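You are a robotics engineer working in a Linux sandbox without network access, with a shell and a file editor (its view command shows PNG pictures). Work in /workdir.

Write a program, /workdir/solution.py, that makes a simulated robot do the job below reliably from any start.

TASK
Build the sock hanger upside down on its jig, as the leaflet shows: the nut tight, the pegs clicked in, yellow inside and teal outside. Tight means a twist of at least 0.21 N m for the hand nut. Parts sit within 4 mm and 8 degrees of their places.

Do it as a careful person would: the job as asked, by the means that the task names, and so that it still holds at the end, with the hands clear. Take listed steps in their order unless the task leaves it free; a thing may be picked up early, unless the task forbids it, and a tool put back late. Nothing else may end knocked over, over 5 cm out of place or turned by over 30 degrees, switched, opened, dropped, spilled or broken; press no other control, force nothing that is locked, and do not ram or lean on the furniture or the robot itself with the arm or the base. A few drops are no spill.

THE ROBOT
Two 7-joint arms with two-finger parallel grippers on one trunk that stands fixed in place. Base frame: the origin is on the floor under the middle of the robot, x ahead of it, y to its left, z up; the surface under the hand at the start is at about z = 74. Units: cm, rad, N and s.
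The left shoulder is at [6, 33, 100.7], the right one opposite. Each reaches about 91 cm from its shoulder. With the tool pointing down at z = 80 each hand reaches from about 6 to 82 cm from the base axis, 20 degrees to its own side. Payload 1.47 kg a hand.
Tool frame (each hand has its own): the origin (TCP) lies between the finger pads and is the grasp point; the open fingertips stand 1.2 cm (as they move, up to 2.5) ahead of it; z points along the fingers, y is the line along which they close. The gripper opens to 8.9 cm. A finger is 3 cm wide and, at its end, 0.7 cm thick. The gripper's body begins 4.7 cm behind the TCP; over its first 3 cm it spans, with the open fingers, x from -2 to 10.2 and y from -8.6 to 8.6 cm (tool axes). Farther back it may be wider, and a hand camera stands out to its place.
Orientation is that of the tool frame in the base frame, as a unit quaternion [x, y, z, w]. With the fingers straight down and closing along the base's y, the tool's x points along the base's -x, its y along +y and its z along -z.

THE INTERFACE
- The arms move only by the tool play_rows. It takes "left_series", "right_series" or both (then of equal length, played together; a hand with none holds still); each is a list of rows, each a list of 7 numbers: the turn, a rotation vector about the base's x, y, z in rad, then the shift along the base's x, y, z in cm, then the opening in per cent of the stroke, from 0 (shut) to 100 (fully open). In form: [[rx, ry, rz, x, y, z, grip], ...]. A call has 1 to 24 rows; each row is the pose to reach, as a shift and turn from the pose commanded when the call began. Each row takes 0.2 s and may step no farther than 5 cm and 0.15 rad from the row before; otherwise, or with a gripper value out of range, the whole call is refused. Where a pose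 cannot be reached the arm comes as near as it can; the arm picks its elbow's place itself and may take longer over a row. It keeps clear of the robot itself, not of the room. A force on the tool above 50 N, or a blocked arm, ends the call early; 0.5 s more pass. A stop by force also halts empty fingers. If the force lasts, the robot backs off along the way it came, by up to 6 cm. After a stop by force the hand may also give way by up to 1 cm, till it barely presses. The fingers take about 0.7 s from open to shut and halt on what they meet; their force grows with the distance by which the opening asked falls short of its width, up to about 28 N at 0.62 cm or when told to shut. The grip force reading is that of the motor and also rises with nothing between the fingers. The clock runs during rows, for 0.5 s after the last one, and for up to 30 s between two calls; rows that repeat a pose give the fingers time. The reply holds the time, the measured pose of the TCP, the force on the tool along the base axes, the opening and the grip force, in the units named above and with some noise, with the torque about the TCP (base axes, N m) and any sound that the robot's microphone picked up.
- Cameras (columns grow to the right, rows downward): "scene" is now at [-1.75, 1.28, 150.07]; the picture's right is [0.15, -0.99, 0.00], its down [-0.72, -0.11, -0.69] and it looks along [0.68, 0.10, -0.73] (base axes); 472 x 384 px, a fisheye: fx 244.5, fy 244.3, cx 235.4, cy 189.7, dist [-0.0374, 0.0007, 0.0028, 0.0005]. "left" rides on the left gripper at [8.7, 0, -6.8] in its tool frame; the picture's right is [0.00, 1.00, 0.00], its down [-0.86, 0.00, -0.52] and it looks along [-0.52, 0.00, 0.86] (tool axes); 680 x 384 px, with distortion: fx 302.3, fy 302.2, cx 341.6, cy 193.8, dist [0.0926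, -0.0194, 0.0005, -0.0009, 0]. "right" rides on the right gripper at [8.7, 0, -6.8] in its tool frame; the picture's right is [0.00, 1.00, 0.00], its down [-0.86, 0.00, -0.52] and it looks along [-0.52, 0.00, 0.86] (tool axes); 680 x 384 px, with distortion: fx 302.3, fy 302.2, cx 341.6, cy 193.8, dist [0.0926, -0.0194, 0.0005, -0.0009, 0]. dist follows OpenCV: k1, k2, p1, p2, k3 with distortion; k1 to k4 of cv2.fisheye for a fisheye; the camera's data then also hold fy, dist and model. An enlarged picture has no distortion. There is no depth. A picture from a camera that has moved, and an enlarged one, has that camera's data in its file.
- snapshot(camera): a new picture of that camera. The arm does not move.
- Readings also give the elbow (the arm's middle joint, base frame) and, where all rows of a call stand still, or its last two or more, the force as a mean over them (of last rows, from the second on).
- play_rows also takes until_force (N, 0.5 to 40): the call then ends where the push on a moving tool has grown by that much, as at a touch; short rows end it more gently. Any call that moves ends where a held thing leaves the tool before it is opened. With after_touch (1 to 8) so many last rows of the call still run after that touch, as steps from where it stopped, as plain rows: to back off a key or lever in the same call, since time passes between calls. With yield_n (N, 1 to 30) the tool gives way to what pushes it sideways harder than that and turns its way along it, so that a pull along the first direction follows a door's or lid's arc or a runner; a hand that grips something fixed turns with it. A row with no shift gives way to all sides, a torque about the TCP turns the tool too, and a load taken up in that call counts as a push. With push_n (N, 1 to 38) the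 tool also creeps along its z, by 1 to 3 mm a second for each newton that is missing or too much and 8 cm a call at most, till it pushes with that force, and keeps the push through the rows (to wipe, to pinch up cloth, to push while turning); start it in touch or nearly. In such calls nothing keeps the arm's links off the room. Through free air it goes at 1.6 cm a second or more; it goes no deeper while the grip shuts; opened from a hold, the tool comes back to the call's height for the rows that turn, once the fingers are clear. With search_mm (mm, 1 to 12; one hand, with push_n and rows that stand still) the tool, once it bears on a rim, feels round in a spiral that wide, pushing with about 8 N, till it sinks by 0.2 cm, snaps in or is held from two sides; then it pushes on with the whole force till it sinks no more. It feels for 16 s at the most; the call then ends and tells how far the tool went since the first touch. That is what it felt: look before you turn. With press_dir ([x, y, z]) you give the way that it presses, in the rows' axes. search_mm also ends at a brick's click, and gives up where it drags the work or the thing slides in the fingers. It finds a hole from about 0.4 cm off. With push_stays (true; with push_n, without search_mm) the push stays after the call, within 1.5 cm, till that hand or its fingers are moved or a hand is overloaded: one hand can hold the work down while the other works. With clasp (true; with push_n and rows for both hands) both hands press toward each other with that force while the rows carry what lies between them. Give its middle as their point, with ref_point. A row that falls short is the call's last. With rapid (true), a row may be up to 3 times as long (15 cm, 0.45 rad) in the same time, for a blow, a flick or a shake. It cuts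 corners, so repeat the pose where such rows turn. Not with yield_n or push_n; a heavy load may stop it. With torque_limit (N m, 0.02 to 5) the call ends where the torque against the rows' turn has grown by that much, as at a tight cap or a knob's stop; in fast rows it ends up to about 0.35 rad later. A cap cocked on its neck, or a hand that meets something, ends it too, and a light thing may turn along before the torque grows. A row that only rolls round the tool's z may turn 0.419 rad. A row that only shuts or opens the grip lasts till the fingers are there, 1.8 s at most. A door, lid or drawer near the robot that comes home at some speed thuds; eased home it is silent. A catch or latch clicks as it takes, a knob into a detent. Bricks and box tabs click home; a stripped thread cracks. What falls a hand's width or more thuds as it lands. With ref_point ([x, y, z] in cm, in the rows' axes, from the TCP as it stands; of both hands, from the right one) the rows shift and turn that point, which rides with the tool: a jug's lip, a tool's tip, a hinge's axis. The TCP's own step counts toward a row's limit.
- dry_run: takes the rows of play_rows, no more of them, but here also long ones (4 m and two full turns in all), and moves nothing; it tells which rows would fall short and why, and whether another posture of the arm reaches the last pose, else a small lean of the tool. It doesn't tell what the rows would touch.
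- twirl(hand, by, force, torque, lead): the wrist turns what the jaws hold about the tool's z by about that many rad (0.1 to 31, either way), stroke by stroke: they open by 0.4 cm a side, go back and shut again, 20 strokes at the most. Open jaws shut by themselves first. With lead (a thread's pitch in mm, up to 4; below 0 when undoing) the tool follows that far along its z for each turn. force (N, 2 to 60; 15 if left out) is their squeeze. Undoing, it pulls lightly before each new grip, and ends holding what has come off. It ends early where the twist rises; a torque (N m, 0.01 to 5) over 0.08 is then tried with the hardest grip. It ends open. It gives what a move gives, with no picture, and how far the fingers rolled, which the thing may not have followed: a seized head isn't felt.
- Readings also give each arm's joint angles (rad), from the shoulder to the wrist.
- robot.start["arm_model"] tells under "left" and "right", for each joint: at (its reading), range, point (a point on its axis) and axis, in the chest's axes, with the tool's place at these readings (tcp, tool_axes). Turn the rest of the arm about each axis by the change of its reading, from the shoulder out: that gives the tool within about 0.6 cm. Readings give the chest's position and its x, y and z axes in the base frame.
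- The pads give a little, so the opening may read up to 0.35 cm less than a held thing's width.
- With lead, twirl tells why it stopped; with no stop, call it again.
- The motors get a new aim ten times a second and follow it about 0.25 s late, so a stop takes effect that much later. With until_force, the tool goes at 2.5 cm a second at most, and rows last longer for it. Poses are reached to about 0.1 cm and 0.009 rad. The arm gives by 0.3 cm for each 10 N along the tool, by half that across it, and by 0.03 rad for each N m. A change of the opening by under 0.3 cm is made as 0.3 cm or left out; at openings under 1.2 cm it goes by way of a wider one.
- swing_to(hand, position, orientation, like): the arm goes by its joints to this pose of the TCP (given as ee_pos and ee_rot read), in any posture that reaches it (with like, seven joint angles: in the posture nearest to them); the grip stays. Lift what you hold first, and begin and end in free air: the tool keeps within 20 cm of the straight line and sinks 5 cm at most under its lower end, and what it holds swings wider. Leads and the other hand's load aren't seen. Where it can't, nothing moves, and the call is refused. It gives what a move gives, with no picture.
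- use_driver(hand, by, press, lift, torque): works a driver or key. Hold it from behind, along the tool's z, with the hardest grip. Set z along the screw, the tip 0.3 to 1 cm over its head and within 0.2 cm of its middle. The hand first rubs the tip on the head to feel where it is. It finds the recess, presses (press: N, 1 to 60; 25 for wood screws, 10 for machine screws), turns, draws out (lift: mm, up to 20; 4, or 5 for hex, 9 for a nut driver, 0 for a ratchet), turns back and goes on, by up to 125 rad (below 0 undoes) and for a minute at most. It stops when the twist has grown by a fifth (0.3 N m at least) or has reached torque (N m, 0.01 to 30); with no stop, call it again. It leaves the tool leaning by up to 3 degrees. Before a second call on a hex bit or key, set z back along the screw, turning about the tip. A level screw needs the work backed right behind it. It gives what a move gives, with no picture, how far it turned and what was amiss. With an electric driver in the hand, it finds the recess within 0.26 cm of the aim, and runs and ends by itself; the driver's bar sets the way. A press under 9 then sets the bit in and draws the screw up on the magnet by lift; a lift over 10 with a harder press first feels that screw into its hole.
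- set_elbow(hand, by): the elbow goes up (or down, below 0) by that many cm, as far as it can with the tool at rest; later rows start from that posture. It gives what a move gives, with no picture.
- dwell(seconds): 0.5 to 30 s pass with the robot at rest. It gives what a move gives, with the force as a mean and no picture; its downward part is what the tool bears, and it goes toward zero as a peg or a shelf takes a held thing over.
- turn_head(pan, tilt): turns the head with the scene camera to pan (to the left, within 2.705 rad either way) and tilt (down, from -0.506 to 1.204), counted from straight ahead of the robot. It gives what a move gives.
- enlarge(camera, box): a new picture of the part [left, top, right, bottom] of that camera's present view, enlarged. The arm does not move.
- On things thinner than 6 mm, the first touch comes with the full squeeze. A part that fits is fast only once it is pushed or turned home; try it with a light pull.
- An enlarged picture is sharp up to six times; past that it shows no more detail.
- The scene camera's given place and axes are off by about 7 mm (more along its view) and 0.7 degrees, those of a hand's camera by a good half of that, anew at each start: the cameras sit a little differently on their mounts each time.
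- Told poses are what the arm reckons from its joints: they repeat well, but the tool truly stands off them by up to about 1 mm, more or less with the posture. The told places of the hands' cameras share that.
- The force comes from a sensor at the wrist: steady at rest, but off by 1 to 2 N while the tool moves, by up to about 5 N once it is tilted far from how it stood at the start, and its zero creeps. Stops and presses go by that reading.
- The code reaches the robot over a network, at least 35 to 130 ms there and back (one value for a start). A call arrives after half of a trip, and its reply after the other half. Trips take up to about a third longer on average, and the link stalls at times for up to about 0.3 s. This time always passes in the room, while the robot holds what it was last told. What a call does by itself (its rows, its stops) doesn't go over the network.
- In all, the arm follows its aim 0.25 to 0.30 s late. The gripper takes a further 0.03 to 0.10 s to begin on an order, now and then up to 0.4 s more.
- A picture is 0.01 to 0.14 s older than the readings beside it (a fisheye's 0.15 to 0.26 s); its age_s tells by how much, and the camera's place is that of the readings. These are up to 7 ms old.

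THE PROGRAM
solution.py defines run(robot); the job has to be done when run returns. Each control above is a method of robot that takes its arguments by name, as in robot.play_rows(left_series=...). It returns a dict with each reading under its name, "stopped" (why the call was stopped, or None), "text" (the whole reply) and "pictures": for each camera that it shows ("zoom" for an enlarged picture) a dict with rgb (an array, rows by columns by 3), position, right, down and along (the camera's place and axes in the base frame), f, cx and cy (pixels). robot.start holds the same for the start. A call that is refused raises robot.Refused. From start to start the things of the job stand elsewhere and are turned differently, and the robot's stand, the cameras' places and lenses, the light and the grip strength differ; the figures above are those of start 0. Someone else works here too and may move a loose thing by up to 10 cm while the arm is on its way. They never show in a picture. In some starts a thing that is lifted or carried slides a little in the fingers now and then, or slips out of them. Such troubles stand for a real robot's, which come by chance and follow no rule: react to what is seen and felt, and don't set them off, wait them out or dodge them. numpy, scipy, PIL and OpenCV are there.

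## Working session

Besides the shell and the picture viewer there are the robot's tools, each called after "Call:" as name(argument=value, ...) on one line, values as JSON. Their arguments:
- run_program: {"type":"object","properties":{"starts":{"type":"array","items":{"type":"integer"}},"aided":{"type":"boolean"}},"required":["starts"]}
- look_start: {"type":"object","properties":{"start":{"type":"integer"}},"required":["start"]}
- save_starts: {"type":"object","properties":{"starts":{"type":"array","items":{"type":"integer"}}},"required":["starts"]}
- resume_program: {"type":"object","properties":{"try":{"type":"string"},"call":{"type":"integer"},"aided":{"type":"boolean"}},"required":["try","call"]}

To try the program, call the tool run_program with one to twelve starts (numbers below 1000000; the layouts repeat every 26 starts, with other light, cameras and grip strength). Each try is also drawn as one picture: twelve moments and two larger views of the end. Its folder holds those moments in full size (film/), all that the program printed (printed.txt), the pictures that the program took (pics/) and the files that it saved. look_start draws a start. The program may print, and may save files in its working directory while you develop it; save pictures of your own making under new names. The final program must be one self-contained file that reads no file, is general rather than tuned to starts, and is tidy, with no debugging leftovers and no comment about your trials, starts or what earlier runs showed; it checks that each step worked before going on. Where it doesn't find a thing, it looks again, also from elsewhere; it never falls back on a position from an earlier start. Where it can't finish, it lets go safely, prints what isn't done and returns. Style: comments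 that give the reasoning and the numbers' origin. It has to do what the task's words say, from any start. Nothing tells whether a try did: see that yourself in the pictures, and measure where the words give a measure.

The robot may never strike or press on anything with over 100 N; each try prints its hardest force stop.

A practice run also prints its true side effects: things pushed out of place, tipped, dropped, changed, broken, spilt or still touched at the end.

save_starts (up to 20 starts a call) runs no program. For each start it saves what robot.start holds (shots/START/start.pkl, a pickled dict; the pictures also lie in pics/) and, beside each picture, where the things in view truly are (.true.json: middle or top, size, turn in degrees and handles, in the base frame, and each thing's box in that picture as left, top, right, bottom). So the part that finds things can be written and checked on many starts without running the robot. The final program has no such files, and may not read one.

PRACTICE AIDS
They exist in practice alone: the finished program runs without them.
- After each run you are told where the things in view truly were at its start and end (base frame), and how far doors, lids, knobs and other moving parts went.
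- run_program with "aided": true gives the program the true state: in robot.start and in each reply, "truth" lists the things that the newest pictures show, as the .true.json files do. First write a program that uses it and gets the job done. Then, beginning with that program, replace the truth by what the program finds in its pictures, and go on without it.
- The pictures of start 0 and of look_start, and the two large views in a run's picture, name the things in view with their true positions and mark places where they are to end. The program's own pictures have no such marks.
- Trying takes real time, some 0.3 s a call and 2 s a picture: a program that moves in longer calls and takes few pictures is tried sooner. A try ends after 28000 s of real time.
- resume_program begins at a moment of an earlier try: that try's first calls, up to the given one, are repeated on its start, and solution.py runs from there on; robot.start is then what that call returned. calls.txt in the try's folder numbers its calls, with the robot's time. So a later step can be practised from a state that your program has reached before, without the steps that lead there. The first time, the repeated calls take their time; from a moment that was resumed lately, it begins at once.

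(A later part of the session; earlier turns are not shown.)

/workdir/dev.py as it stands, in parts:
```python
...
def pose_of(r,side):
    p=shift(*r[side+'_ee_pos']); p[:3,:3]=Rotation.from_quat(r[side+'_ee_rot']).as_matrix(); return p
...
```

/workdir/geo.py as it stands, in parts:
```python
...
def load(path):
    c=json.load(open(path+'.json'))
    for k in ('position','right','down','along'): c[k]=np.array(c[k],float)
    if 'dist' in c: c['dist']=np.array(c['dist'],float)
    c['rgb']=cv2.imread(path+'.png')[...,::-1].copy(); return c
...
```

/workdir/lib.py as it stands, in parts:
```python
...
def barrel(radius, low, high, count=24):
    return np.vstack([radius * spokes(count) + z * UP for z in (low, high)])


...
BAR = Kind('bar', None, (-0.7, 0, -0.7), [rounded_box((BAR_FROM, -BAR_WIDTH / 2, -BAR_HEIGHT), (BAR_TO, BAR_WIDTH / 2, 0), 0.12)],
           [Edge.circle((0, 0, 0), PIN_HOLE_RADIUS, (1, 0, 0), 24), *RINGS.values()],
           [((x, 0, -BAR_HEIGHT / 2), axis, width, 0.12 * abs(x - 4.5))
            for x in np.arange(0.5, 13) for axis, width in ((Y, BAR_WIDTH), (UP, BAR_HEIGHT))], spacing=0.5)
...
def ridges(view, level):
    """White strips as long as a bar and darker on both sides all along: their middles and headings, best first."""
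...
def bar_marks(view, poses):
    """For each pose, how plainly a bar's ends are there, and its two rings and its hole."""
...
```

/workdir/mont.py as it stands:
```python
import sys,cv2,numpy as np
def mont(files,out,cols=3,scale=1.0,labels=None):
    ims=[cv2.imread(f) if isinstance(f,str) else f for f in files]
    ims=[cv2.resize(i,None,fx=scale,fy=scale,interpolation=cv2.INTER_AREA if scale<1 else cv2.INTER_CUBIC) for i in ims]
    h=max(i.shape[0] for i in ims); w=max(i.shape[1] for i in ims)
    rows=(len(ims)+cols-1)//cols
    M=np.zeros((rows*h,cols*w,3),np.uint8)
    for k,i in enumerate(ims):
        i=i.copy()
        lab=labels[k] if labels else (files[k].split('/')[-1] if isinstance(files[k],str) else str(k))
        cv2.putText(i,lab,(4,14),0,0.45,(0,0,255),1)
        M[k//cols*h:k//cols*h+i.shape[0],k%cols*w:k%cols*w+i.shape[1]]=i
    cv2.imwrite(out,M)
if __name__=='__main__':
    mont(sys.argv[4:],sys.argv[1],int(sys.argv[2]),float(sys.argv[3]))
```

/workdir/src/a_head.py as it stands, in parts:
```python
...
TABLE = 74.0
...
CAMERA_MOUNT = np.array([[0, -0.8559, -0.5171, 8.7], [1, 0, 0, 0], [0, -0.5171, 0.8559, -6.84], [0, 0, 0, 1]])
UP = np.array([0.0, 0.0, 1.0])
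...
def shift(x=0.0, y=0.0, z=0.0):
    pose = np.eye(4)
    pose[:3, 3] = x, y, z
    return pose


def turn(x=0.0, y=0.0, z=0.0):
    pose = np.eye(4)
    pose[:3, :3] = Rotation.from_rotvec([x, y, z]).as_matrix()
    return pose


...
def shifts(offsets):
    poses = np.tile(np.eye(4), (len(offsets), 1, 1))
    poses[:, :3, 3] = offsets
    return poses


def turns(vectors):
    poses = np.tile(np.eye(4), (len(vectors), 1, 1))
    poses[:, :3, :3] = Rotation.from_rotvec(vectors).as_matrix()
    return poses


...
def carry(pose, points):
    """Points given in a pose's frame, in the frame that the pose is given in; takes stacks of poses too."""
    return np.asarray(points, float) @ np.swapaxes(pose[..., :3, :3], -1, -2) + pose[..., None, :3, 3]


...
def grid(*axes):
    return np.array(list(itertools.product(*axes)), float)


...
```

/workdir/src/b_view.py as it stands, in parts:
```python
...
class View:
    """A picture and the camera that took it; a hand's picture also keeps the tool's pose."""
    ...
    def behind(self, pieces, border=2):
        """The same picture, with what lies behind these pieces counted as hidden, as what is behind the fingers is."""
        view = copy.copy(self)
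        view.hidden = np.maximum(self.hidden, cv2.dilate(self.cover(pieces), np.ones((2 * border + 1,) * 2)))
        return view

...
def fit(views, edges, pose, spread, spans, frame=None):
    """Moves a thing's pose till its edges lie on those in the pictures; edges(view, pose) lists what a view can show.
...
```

View /workdir/start0/pics/000_scene.png

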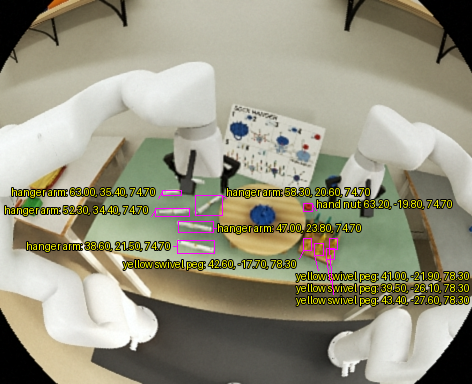

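View /workdir/my/m.png

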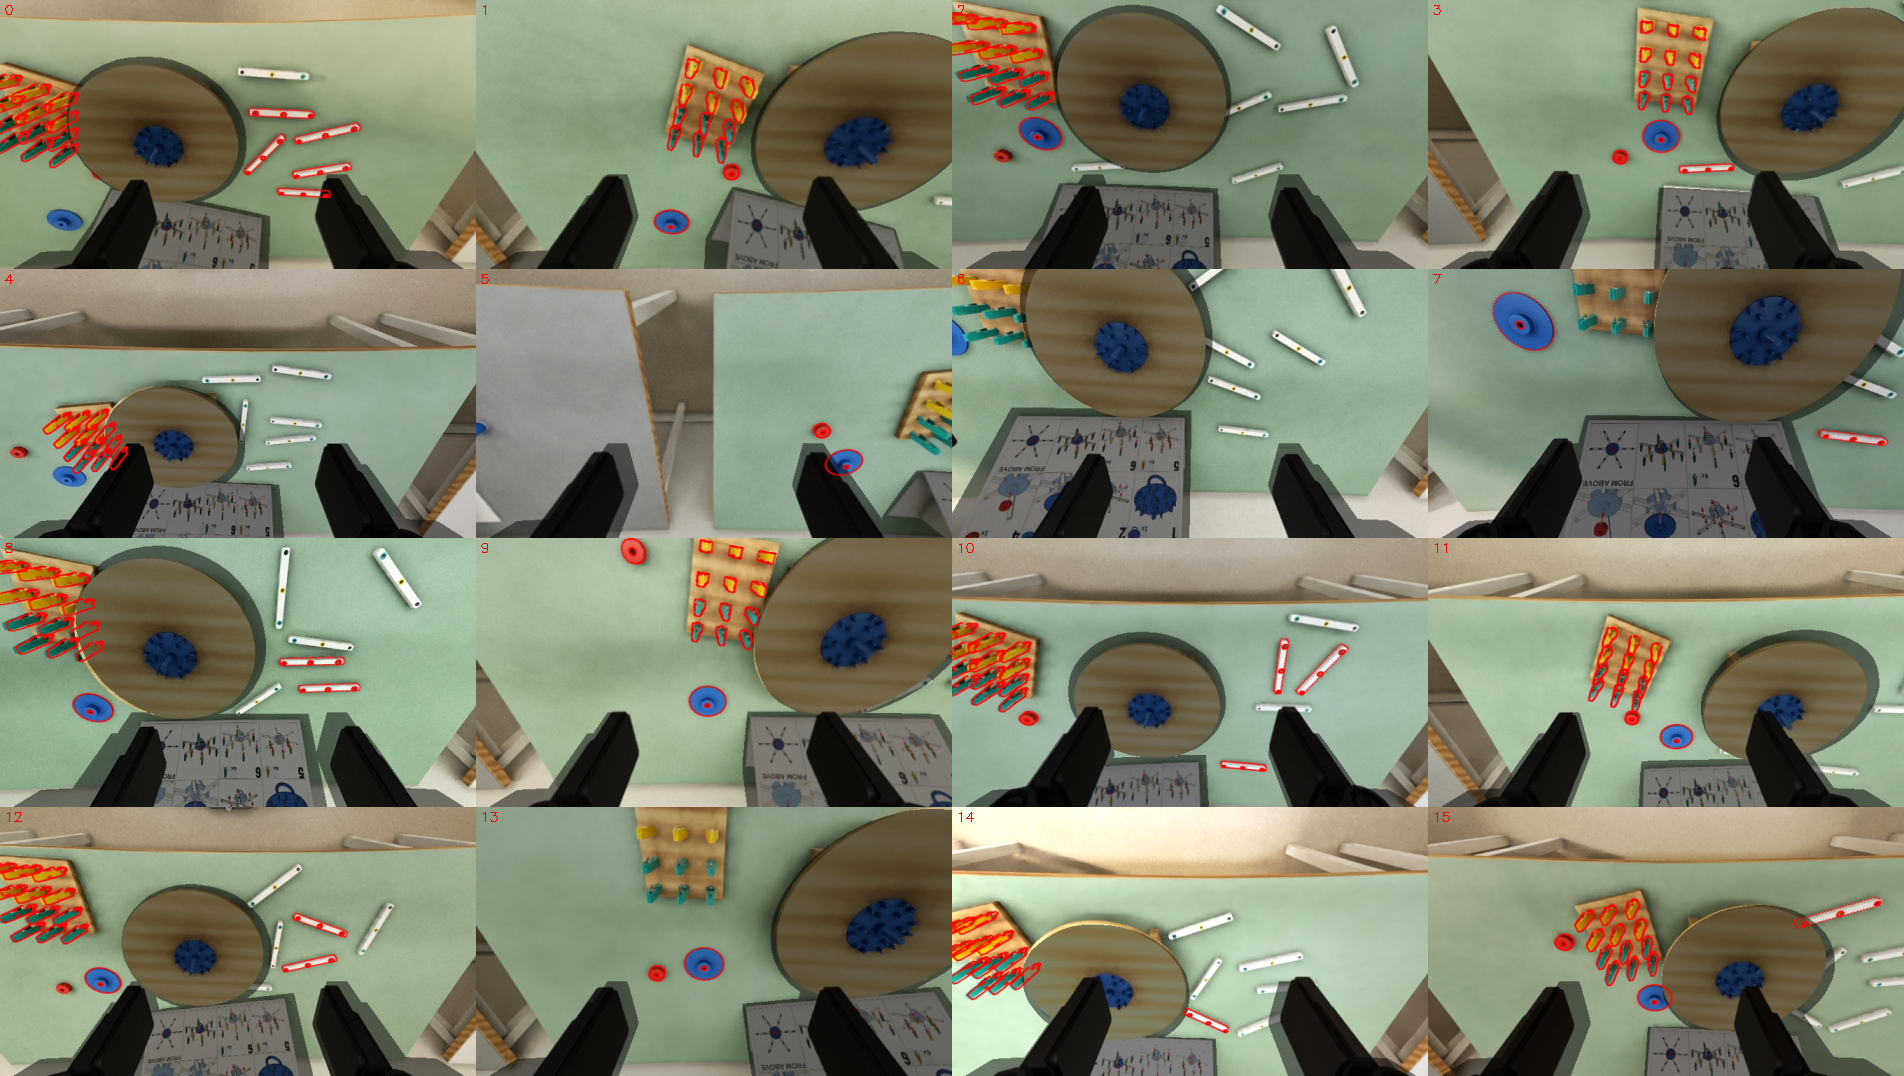

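```bash
cd /workdir && cat > t2.py <<'EOF'
from dev import *
lay=pickle.load(open('my/lay.pkl','rb')); sc=pickle.load(open('my/scene.pkl','rb')); ims=[]
for s in (0,1,2,3,4,5):
  st=pickle.load(open(f'shots/{s}/start.pkl','rb')); hub,lf=sc[s]
  for side in ('left',):
    v=View(st['pictures'][side],pose_of(st,side),CAMERA_MOUNT)
    v=v.behind([hub+barrel(16,-1.3,0,48),carry(lf,np.vstack([grid([-1,20],[-22,22],[0]),grid([13,20],[-22,22],[27.5])]))])
    R=ridges(v,TABLE); print(s,len(R),'eye',v.eye)
    for point,angle in R[:14]:
        T=min(lay[s][1],key=lambda t:np.linalg.norm(t['centre']-point)); d=np.linalg.norm(T['centre']-point)
        trials = grid(np.arange(-5, 5.1, 0.2), [-0.25, 0, 0.25], [-0.04, 0, 0.04], [0, np.pi])
        poses = shift(*point) @ turn(z=angle) @ shifts(trials[:, :3] * [1, 1, 0]) @ turns(trials[:, 2:].sum(1)[:, None] * UP) @ shift(*-BAR.middle)
        ends, marks = bar_marks(v, poses); best = (ends + marks.sum(0)).argmax()
        p,sh=fit([v],BAR.edges,poses[best],[.45,.45,0,0,0,.2],(.45,.18,.12),shift(*carry(poses[best],[BAR.middle])[0]))
        print('  ',point.round(1),round(np.degrees(angle)),T['name'],round(d,1),T['yaw'],ends[best].round(2),marks[:,best].round(2),trials[best],sh)
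EOF
python3 t2.py
```

```text
0 69 eye [ 27.759  14.443 116.529]
   [52.4 34.  74.7] 105 hanger arm 0.4 106.0 2.0 [1.   0.93 1.  ] [ 0.2  -0.25  0.    0.  ] [0.844 0.625 0.208 0.458]
   [ 39.8 -25.4  74.7] 70 yellow swivel peg 3.7 -110.0 1.0 [1.   0.35 0.  ] [-0.6   0.   -0.04  0.  ] [0.279 0.167 0.083]
   [ 39.8 -25.1  74.7] 70 yellow swivel peg 3.8 -110.0 1.0 [1.   0.31 0.  ] [-0.8  -0.25 -0.04  0.  ] [0.163 0.375 0.25 ]
   [ 40.1 -24.8  74.7] 70 yellow swivel peg 3.9 -110.0 1.0 [1.   0.33 0.  ] [-1.2   0.   -0.04  0.  ] [0.14  0.125 0.25 ]
   [59.3 19.6 74.7] 145 hanger arm 1.4 142.0 2.0 [1.   0.76 1.  ] [ 1.   -0.25 -0.04  0.  ] [0.484 0.5   0.292 0.542]
   [47.  23.2 74.7] 85 hanger arm 0.6 -94.0 2.0 [1. 1. 1.] [ 0.4   -0.25   0.04   3.142] [0.969 0.542 0.292 0.667]
   [47.3 23.5 74.7] 85 hanger arm 0.4 -94.0 2.0 [1. 1. 1.] [ 0.    -0.25   0.     3.142] [0.969 0.542 0.292 0.667]
   [47.3 23.8 74.7] 85 hanger arm 0.3 -94.0 2.0 [1. 1. 1.] [-0.2   -0.25   0.     3.142] [0.969 0.542 0.292 0.667]
   [47.3 24.1 74.7] 85 hanger arm 0.5 -94.0 2.0 [1. 1. 1.] [-0.6   -0.25   0.     3.142] [0.969 0.542 0.292 0.667]
   [47.3 24.4 74.7] 85 hanger arm 0.7 -94.0 2.0 [1. 1. 1.] [-0.8   -0.25   0.     3.142] [0.969 0.542 0.292 0.667]
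   [71.3 31.6 74.7] 90 hanger arm 0.7 86.0 1.0 [ 1. -0.  1.] [ 0.2   0.   -0.04  0.  ] [0.922 0.792 0.458]
   [63.5 34.6 74.7] 105 hanger arm 0.9 103.0 2.0 [1.   0.89 1.  ] [ 0.4   0.   -0.04  0.  ] [0.891 0.667 0.458 0.5  ]
   [ 48.8 -26.   74.7] 120 teal swivel peg 3.8 -110.0 1.31 [ 1.    0.89 -0.28] [-3.2    0.     0.     3.142] [0.219 0.    0.042 0.125]
   [ 46.4 -22.1  74.7] 120 yellow swivel peg 4.1 -110.0 1.0 [0.77 0.   1.  ] [0.8  0.   0.04 0.  ] [0.167 0.292 0.   ]
1 72 eye [ 29.697   7.781 119.672]
   [ 30.9 -32.2  74.7] 85 yellow swivel peg 4.5 -97.0 1.0 [0.07 0.   0.51] [0.8   0.    0.04  3.142] [0.184 0.208 0.083]
   [ 30.9 -31.9  74.7] 85 yellow swivel peg 4.3 -97.0 1.0 [0.12 0.   0.6 ] [0.6   0.    0.04  3.142] [0.184 0.25  0.125]
   [ 30.9 -29.5  74.7] 80 yellow swivel peg 3.9 -97.0 1.0 [0.29 0.11 0.  ] [ 3.6   0.   -0.04  0.  ] [0.294 0.    0.208]
   [ 31.2 -34.3  74.7] 90 yellow swivel peg 5.8 -97.0 0.94 [ 0.88 -0.04  0.  ] [ 4.4  -0.25  0.    0.  ] [0.512 0.167 0.   ]
   [ 31.2 -34.   74.7] 90 yellow swivel peg 5.6 -97.0 1.0 [ 0.84 -0.05  0.  ] [ 4.   -0.25  0.    0.  ] [0.535 0.125 0.   ]
   [ 31.2 -33.7  74.7] 90 yellow swivel peg 5.3 -97.0 0.94 [ 0.88 -0.04  0.  ] [ 3.8  -0.25  0.    0.  ] [0.512 0.167 0.   ]
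   [ 31.2 -33.4  74.7] 90 yellow swivel peg 5.1 -97.0 1.0 [ 0.84 -0.05  0.  ] [ 3.4  -0.25  0.    0.  ] [0.535 0.125 0.   ]
   [ 35.1 -32.5  74.7] 85 yellow swivel peg 4.4 -97.0 1.0 [-0.06  0.8   0.31] [ 5.    -0.25  -0.04   3.142] [0.129 0.625 0.    0.167]
   [ 35.1 -32.2  74.7] 85 yellow swivel peg 4.2 -97.0 1.0 [-0.06  0.76  0.26] [ 4.8   -0.25  -0.04   3.142] [0.161 0.625 0.    0.167]
   [ 35.1 -31.9  74.7] 85 yellow swivel peg 4.1 -97.0 1.0 [-0.07  0.79  0.23] [ 4.4   -0.25  -0.04   3.142] [0.161 0.625 0.    0.167]
   [ 35.1 -31.6  74.7] 85 yellow swivel peg 4.0 -97.0 1.0 [-0.07  0.75  0.18] [ 4.2   -0.25  -0.04   3.142] [0.097 0.25  0.    0.167]
   [ 35.1 -31.3  74.7] 85 yellow swivel peg 3.9 -97.0 1.0 [-0.07  0.78  0.16] [ 3.8   -0.25  -0.04   3.142] [0.097 0.208 0.    0.167]
   [ 35.4 -29.8  74.7] 80 yellow swivel peg 3.8 -97.0 0.95 [-0.03  0.5   0.97] [ 2.8   -0.25  -0.04   3.142] [0.078 0.333 0.042 0.042]
   [ 31.2 -28.3  74.7] 85 yellow swivel peg 4.1 -97.0 1.0 [0.14 0.   0.63] [-3.     0.     0.04   3.142] [0.184 0.25  0.167]
2 37 eye [ 25.233  19.436 120.874]
   [ 75.9 -21.3  74.7] 145 locking disc 11.1 163.0 1.0 [0.   0.65 0.53] [1.4  0.   0.04 0.  ] [0.111 0.    0.    0.   ]
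   [ 72.9 -19.2  74.7] 140 teal swivel peg 9.9 -84.0 0.03 [ 0.02  0.57 -0.01] [-3.   -0.25 -0.04  0.  ] [0.291 0.    0.    0.   ]
   [ 72.9 -18.9  74.7] 140 teal swivel peg 9.9 -84.0 0.03 [ 0.05  1.   -0.01] [-3.4  -0.25 -0.04  0.  ] [0.135 0.    0.    0.2  ]
   [ 73.2 -19.2  74.7] 140 teal swivel peg 10.2 -84.0 0.03 [ 0.05  1.   -0.01] [-3.   -0.25 -0.04  0.  ] [0.128 0.    0.    0.188]
   [ 73.5 -19.5  74.7] 140 teal swivel peg 10.5 -84.0 0.03 [ 0.03  0.98 -0.01] [-2.4  -0.25 -0.04  0.  ] [0.34 0.   0.   0.  ]
   [ 73.8 -19.8  74.7] 140 teal swivel peg 10.9 -84.0 1.01 [ 0.04  0.03 -0.03] [-4.6  -0.25 -0.04  0.  ] [0.328 0.042 0.    0.   ]
   [ 70.8 -21.9  74.7] 135 teal swivel peg 9.1 -84.0 1.93 [0.35 0.59 1.  ] [-4.8  -0.25 -0.04  0.  ] [0.109 0.208 0.042 0.208]
   [ 61.8 -18.3  74.7] 140 yellow swivel peg 4.2 -84.0 1.54 [0.58 0.19 1.  ] [2.6  0.25 0.04 0.  ] [0.208 0.25  0.083 0.292]
   [ 58.8 -15.9  74.7] 140 yellow swivel peg 4.1 -84.0 1.51 [0.83 0.21 1.  ] [-1.4   0.25  0.    0.  ] [0.235 0.25  0.083 0.267]
   [ 72.  -22.5  74.7] 140 teal swivel peg 10.4 -84.0 2.0 [-0.04  0.16  1.  ] [0.4  0.25 0.04 0.  ] [0.306 0.625 0.    0.   ]
   [ 66.9 -18.9  74.7] 145 teal swivel peg 5.0 -84.0 0.47 [ 1. -0.  1.] [ 4.    0.25 -0.04  0.  ] [0.133 0.167 0.   ]
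   [ 66.9 -18.6  74.7] 145 teal swivel peg 4.9 -84.0 1.0 [0.63 0.7  0.  ] [0.8   0.25  0.04  3.142] [0.333 0.292 0.   ]
   [ 64.8 -22.5  74.7] 125 yellow swivel peg 5.9 -84.0 1.0 [0.88 0.94 0.57] [1.4   0.25  0.04  3.142] [0.065 0.042 0.    0.333]
   [ 65.1 -22.5  74.7] 125 yellow swivel peg 6.1 -84.0 1.77 [ 1.    0.19 -0.07] [-0.2   0.    0.04  0.  ] [0.203 0.    0.25  0.25 ]
3 37 eye [ 29.8     7.003 121.04 ]
   [ 30.5 -30.8  74.7] 80 yellow swivel peg 3.7 -96.0 1.0 [-0.    0.    0.68] [-0.8   -0.25  -0.04   3.142] [0.156 0.25  0.067]
   [ 30.8 -32.9  74.7] 85 yellow swivel peg 4.2 -96.0 0.53 [1.   0.   0.84] [ 1.2   -0.25  -0.04   3.142] [0.139 0.25  0.167]
   [ 30.8 -32.6  74.7] 85 yellow swivel peg 4.1 -96.0 0.73 [1.   0.   0.73] [ 1.    -0.25  -0.04   3.142] [0.111 0.25  0.167]
   [ 30.8 -32.3  74.7] 85 yellow swivel peg 4.0 -96.0 0.6 [1.   0.   0.77] [ 0.6   -0.25  -0.04   3.142] [0.139 0.25  0.167]
   [ 30.8 -32.   74.7] 85 yellow swivel peg 3.9 -96.0 0.56 [1.   0.   0.64] [ 0.4   -0.25  -0.04   3.142] [0.114 0.25  0.125]
   [ 30.8 -35.   74.7] 90 yellow swivel peg 5.6 -96.0 1.0 [0.   0.   0.84] [-4.    -0.25  -0.04   3.142] [0.    0.375]
   [ 30.8 -34.7  74.7] 90 yellow swivel peg 5.4 -96.0 1.0 [0.   0.   0.76] [-4.2   -0.25  -0.04   3.142] [0.    0.375]
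   [ 30.8 -34.4  74.7] 90 yellow swivel peg 5.2 -96.0 1.0 [0.   0.   0.84] [-4.6   -0.25  -0.04   3.142] [0.    0.375]
   [ 30.8 -34.1  74.7] 90 yellow swivel peg 5.0 -96.0 1.0 [0.   0.   0.76] [-4.8   -0.25  -0.04   3.142] [0.    0.375]
   [ 30.8 -28.4  74.7] 90 yellow swivel peg 4.3 -96.0 0.31 [ 1.   -0.02  0.  ] [-2.8  -0.25 -0.04  0.  ] [0.273 0.    0.167]
   [ 30.8 -28.1  74.7] 90 yellow swivel peg 4.2 -96.0 0.34 [1.   0.01 0.  ] [-3.   -0.25 -0.04  0.  ] [0.176 0.    0.125]
   [ 30.8 -26.6  74.7] 90 yellow swivel peg 3.7 -96.0 0.31 [ 1.   -0.02  0.  ] [-4.6  -0.25 -0.04  0.  ] [0.273 0.    0.167]
   [ 34.7 -33.2  74.7] 85 teal swivel peg 4.2 -96.0 0.0 [1.  0.7 0. ] [ 1.   -0.25 -0.04  0.  ] [0.14  0.208 0.167]
   [ 34.7 -32.9  74.7] 85 teal swivel peg 4.1 -96.0 0.0 [1.   0.63 0.  ] [ 0.8  -0.25 -0.04  0.  ] [0.14  0.208 0.125]
4 36 eye [ 28.62   11.923 117.215]
   [ 35.3 -27.4  74.7] 80 yellow swivel peg 4.6 -99.0 0.44 [ 1.   -0.04  0.  ] [2.   0.25 0.04 0.  ] [0.261 0.125 0.042]
   [ 35.3 -27.1  74.7] 80 yellow swivel peg 4.4 -99.0 0.53 [ 1.   -0.05  0.  ] [1.6  0.25 0.   0.  ] [0.283 0.083 0.042]
   [ 35.6 -26.8  74.7] 80 yellow swivel peg 4.2 -99.0 0.42 [ 1.   -0.04  0.  ] [1.2  0.25 0.04 0.  ] [0.133 0.167 0.083]
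   [ 35.6 -26.5  74.7] 80 yellow swivel peg 4.1 -99.0 0.53 [ 1.   -0.03  0.  ] [1.   0.25 0.04 0.  ] [0.261 0.125 0.125]
   [ 35.6 -26.2  74.7] 80 yellow swivel peg 4.0 -99.0 0.41 [ 1.   -0.03  0.  ] [0.8  0.25 0.04 0.  ] [0.239 0.167 0.042]
   [ 35.6 -25.9  74.7] 80 yellow swivel peg 3.9 -99.0 0.53 [ 1.   -0.05  0.  ] [0.4  0.   0.04 0.  ] [0.2   0.125 0.167]
   [ 35.6 -25.6  74.7] 80 yellow swivel peg 3.8 -99.0 0.43 [ 1.   -0.04  0.  ] [0.2  0.25 0.04 0.  ] [0.261 0.125 0.042]
   [ 35.9 -25.3  74.7] 80 yellow swivel peg 3.7 -99.0 0.49 [ 0.93 -0.04  0.  ] [-0.2   0.25  0.04  0.  ] [0.152 0.042 0.083]
   [ 35.6 -28.6  74.7] 85 yellow swivel peg 5.2 -99.0 0.97 [ 0.22 -0.    0.18] [4.4   0.25  0.04  3.142] [0.173 0.083 0.   ]
   [ 35.6 -30.1  74.7] 90 hand nut 6.1 -116.0 0.79 [1.   0.   0.81] [4.6   0.25  0.    3.142] [0.128 0.208 0.   ]
   [58.4 32.9 74.7] 90 hanger arm 0.4 92.0 2.0 [1. 1. 1.] [0.4 0.  0.  0. ] [0.891 0.625 0.292 0.5  ]
   [50.9 28.1 74.7] 90 hanger arm 0.5 91.0 2.0 [1. 1. 1.] [ 0.   -0.25 -0.04  0.  ] [0.531 0.792 0.208 0.583]
   [ 45.8 -24.7  74.7] 120 teal swivel peg 6.7 -99.0 0.09 [1.   1.   0.03] [-2.    0.   -0.04  0.  ] [0.211 0.    0.125 0.333]
   [ 46.1 -25.3  74.7] 120 teal swivel peg 7.2 -99.0 0.11 [ 1.    1.   -0.03] [-0.4   0.25 -0.04  0.  ] [0.25  0.    0.25  0.333]
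5 93 eye [ 29.661   7.986 117.309]
   [ 44.7 -33.1  74.7] 65 yellow swivel peg 3.8 -113.0 1.0 [1.   0.48 0.25] [ 2.4   -0.25   0.     3.142] [0.203 0.125 0.167 0.042]
   [ 44.7 -32.8  74.7] 65 yellow swivel peg 3.9 -113.0 1.0 [1.   0.38 0.15] [ 2.2   -0.25  -0.04   3.142] [0.153 0.083 0.208 0.042]
   [ 45.  -32.5  74.7] 65 yellow swivel peg 4.1 -113.0 1.0 [1.   0.41 0.1 ] [ 1.8   -0.25   0.     3.142] [0.167 0.083 0.167 0.042]
   [ 45.6 -31.   74.7] 65 yellow swivel peg 3.8 -113.0 1.0 [1.   0.38 0.12] [ 0.2   -0.25  -0.04   3.142] [0.167 0.042 0.167 0.   ]
   [ 45.6 -30.7  74.7] 65 yellow swivel peg 3.7 -113.0 1.0 [0.53 0.42 0.43] [-0.2   -0.25  -0.04   3.142] [0.241 0.375 0.083 0.   ]
   [ 45.9 -30.4  74.7] 65 yellow swivel peg 3.7 -113.0 1.0 [0.88 0.49 0.29] [-0.6   -0.25   0.     3.142] [0.169 0.125 0.125 0.043]
   [ 52.5 -34.   74.7] 100 teal swivel peg 4.0 -113.0 2.0 [0.13 0.38 1.  ] [ 0.4   -0.25  -0.04   3.142] [0.094 0.458 0.042 0.083]
   [89.1 24.2 74.7] 85 hanger arm 0.3 84.0 2.0 [0.74 0.49 1.  ] [ 0.    0.25 -0.04  0.  ] [0.844 0.667 0.542 0.583]
   [55.2 37.1 74.7] 155 hanger arm 0.5 153.0 2.0 [1.   0.93 1.  ] [ 0.4   0.25 -0.04  0.  ] [0.797 0.5   0.375 0.333]
   [ 52.2 -31.9  74.7] 105 yellow swivel peg 4.1 -113.0 0.77 [0.97 1.   0.72] [-3.4    0.     0.04   3.142] [0.25  0.25  0.292 0.   ]
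   [53.7 28.1 74.7] 5 hanger arm 0.8 -174.0 1.99 [1. 1. 1.] [0.2   0.    0.    3.142] [0.688 0.458 0.208 0.458]
   [54.  28.1 74.7] 5 hanger arm 0.6 -174.0 2.0 [1. 1. 1.] [0.    0.    0.    3.142] [0.656 0.458 0.375 0.375]
   [ 41.4 -34.   74.7] 90 yellow swivel peg 4.9 -113.0 0.08 [ 0.9 -0.   0. ] [ 0.   -0.25 -0.04  0.  ] [0.05  0.25  0.125]
   [ 52.5 -27.4  74.7] 155 yellow swivel peg 3.7 -113.0 2.0 [0.59 0.14 0.44] [-1.2   0.25 -0.04  0.  ] [0.531 0.    0.    0.25 ]
```

```bash
cd /workdir && python3 - <<'EOF'
import pickle,numpy as np
lay=pickle.load(open('my/lay.pkl','rb')); sc=pickle.load(open('my/scene.pkl','rb'))
for s in range(26):
    hub,lf=sc[s]; T=lay[s][1]
    o={}
    for t in T:
        o.setdefault(t['name'],[]).append(t)
    f=lambda t:'(%.0f,%.0f)'%(t['centre'][0]-hub[0],t['centre'][1]-hub[1])
    print(s,'hub',hub[:2].round(0),'rack',[f(t)+'%.0f'%t['yaw'] for k in o if 'holder' in k for t in o[k]],'disc',[f(t) for t in o.get('locking disc',[])],'nut',[f(t) for t in o.get('hand nut',[])],'bars',' '.join(f(t) for t in o['hanger arm']))
print(o.keys()); print(o['hanger arm'][0]); print(o['yellow swivel peg'][0])
EOF
python3 - <<'EOF'
import pickle
L=pickle.load(open('/workdir/runs/014_start0/log.pkl','rb'))
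for n,k,r in L:
    if 'search_mm' in k: print({a:b for a,b in r.items() if a not in('pictures','truth','text') and not a.startswith(('left','chest'))}); print()
EOF
```

```text
0 hub [51. -0.] rack [] disc ['(30,-34)'] nut ['(12,-19)'] bars (-12,22) (-4,24) (20,33) (1,35) (12,36) (7,21)
1 hub [46. -1.] rack [] disc ['(10,-27)'] nut ['(16,-38)'] bars (-13,19) (22,27) (-8,38) (2,20) (20,-16) (2,35)
2 hub [62.  4.] rack [] disc ['(18,-36)'] nut ['(8,-45)'] bars (-17,30) (-3,30) (-2,16) (-15,13) (3,30) (14,24)
3 hub [40. -6.] rack [] disc ['(0,-38)'] nut ['(-16,-42)'] bars (25,26) (-9,41) (3,20) (12,23) (2,35) (-12,18)
4 hub [46.  0.] rack [] disc ['(19,-25)'] nut ['(-12,-36)'] bars (-9,19) (-11,39) (12,32) (1,28) (5,27) (16,16)
5 hub [60. -1.] rack [] disc ['(17,-21)'] nut ['(10,-32)'] bars (-16,36) (30,26) (23,-2) (-4,39) (-5,30) (6,33)
6 hub [51. -6.] rack [] disc ['(13,-28)'] nut ['(15,-39)'] bars (1,19) (-3,42) (-5,29) (-14,17) (7,28) (15,12)
7 hub [62. -6.] rack [] disc ['(12,-18)'] nut ['(-6,-36)'] bars (-3,34) (-12,18) (18,36) (4,40) (17,21) (2,20)
8 hub [62. -7.] rack [] disc ['(20,-35)'] nut ['(-1,-16)'] bars (-1,22) (13,25) (-16,22) (19,30) (-9,41) (7,26)
9 hub [46. 40.] rack [] disc ['(26,-32)'] nut ['(2,-43)'] bars (-11,29) (-4,27) (4,23) (20,21) (19,-3)
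10 hub [47.  4.] rack [] disc ['(4,-43)'] nut ['(-8,-40)'] bars (-12,37) (-8,24) (15,29) (-18,25) (3,28) (19,16)
11 hub [52.  0.] rack [] disc ['(15,-36)'] nut ['(-0,-39)'] bars (-14,23) (-6,30) (16,-3) (4,32) (13,15) (19,29)
12 hub [46. -2.] rack [] disc ['(-0,-47)'] nut ['(14,-29)'] bars (-4,42) (-19,42) (2,18) (-14,18) (2,28) (13,29)
13 hub [61. -2.] rack [] disc ['(17,-25)'] nut ['(4,-36)'] bars (5,28) (-12,20) (-15,38) (-3,40) (4,19) (20,8)
14 hub [ 60. -12.] rack [] disc ['(18,-15)'] nut ['(8,-15)'] bars (-13,33) (-11,17) (-4,34) (3,31) (7,35) (24,28)
15 hub [ 47. -11.] rack [] disc ['(14,-26)'] nut ['(24,-37)'] bars (14,39) (16,-4) (15,28) (-2,32) (6,17) (-12,30)
16 hub [51. -5.] rack [] disc ['(18,-46)'] nut ['(-17,-42)'] bars (-16,20) (-14,40) (-3,24) (0,28) (14,22) (6,25)
17 hub [50. 10.] rack [] disc ['(17,-23)'] nut ['(18,-42)'] bars (7,32) (-15,23) (22,27) (-3,18) (-13,38) (19,8)
18 hub [62.  5.] rack [] disc ['(14,-29)'] nut ['(-2,-41)'] bars (4,17) (-12,18) (-10,37) (21,32) (9,33) (16,18)
19 hub [60. -6.] rack [] disc ['(16,-29)'] nut ['(-15,-16)'] bars (-1,22) (-10,34) (-17,-1) (-13,17) (2,37) (28,19)
20 hub [60.  4.] rack [] disc ['(-11,-43)'] nut ['(27,-24)'] bars (-13,21) (-7,31) (6,19) (-1,24) (17,26) (15,14)
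21 hub [ 62. -12.] rack [] disc ['(17,-42)'] nut ['(8,-29)'] bars (-10,19) (-9,38) (-0,31) (7,17) (-18,25) (14,30)
22 hub [ 46. -12.] rack [] disc ['(-10,-47)'] nut ['(10,-41)'] bars (-12,26) (-0,27) (-5,29) (19,2) (11,32) (14,19)
23 hub [46. 19.] rack [] disc ['(26,-32)'] nut ['(-14,-10)'] bars (3,40) (-5,27) (-14,32) (-1,27) (4,26) (20,14)
24 hub [57.  4.] rack [] disc ['(7,-30)'] nut ['(14,-11)'] bars (-15,14) (16,20) (-10,39) (-4,21) (4,27) (20,33)
25 hub [46.  5.] rack [] disc ['(5,-44)'] nut ['(16,-12)'] bars (20,33) (8,32) (-14,15) (10,18) (-6,28) (-10,37)
dict_keys(['hanger arm', 'locking disc', 'hand nut', 'yellow swivel peg', 'teal swivel peg'])
{'name': 'hanger arm', 'centre': [65.6, 38.2, 74.7], 'size': [13.7, 1.2, 1.4], 'yaw': -46.0, 'tilt': 0, 'foot_top_z': [74.0, 75.4], 'box': [426, 205, 506, 259]}
{'name': 'yellow swivel peg', 'centre': [34.2, -19.0, 78.3], 'size': [1.8, 1.2, 7.3], 'yaw': -90.0, 'tilt': 0, 'foot_top_z': [74.7, 82.0]}
{'stopped': 'stopped in row 2 (right hand): it sank and bears again, or is held from two sides; the commanded pose is now the measured one', 't': 379.9, 'right_ee_pos': [50.61, -9.36, 89.81], 'right_ee_rot': [0.707, 0.707, -0.011, 0.002], 'right_contact_force': [-0.3, -0.6, 0.6], 'right_mean force': [-0.71, -0.75, 8.36], 'right_ft_torque': [-0.02, 0.03, 0.02], 'right_grip_width': 1.21, 'right_grasp_force': 27.7, 'right_joint angles': [1.168, 0.265, -0.723, 1.988, 0.197, 0.983, -1.223], 'right_elbow': [13.71, -23.79, 127.9], "right joints allow a turn about the tool's z of": [4.712, -1.92], 'the right tool went since the first touch': [-0.37, 0.16, -0.89], 'head pan, tilt': [0.15, 0.815], 'heard': 'snap', 'stopped in row 2 (right hand)': 'it sank and bears again, or is held from two sides; the commanded pose is now the measured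 one'}

{'stopped': 'stopped in row 2 (right hand): it sank and bears again, or is held from two sides; the commanded pose is now the measured one', 't': 417.0, 'right_ee_pos': [57.97, -5.47, 89.82], 'right_ee_rot': [0.967, -0.256, -0.002, 0.006], 'right_contact_force': [-0.1, -0.3, 0.6], 'right_mean force': [-0.78, -0.26, 9.09], 'right_ft_torque': [-0.09, 0.02, 0.03], 'right_grip_width': 1.21, 'right_grasp_force': 28.6, 'right_joint angles': [0.855, 0.504, -0.452, 1.614, 0.232, 1.089, 0.862], 'right_elbow': [19.7, -20.72, 124.1], "right joints allow a turn about the tool's z of": [2.618, -4.189], 'the right tool went since the first touch': [-0.21, -0.32, -0.9], 'head pan, tilt': [0.15, 0.815], 'heard': 'snap', 'stopped in row 2 (right hand)': 'it sank and bears again, or is held from two sides; the commanded pose is now the measured one'}

{'stopped': 'stopped in row 2 (right hand): it sank and bears again, or is held from two sides; the commanded pose is now the measured one', 't': 462.0, 'right_ee_pos': [57.96, 4.17, 89.81], 'right_ee_rot': [-0.26, 0.966, -0.01, -0.004], 'right_contact_force': [-0.5, 0.1, 1.9], 'right_mean force': [-0.14, -0.37, 8.04], 'right_ft_torque': [-0.07, 0.02, 0.0], 'right_grip_width': 1.21, 'right_grasp_force': 28.3, 'right_joint angles': [0.611, 0.658, 0.021, 1.309, -0.031, 1.189, -3.026], 'right_elbow': [23.98, -20.21, 120.7], "right joints allow a turn about the tool's z of": [6.283, -0.175], 'the right tool went since the first touch': [-0.19, 0.67, -0.9], 'head pan, tilt': [0.15, 0.815], 'stopped in row 2 (right hand)': 'it sank and bears again, or is held from two sides; the commanded pose is now the measured one'}
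```

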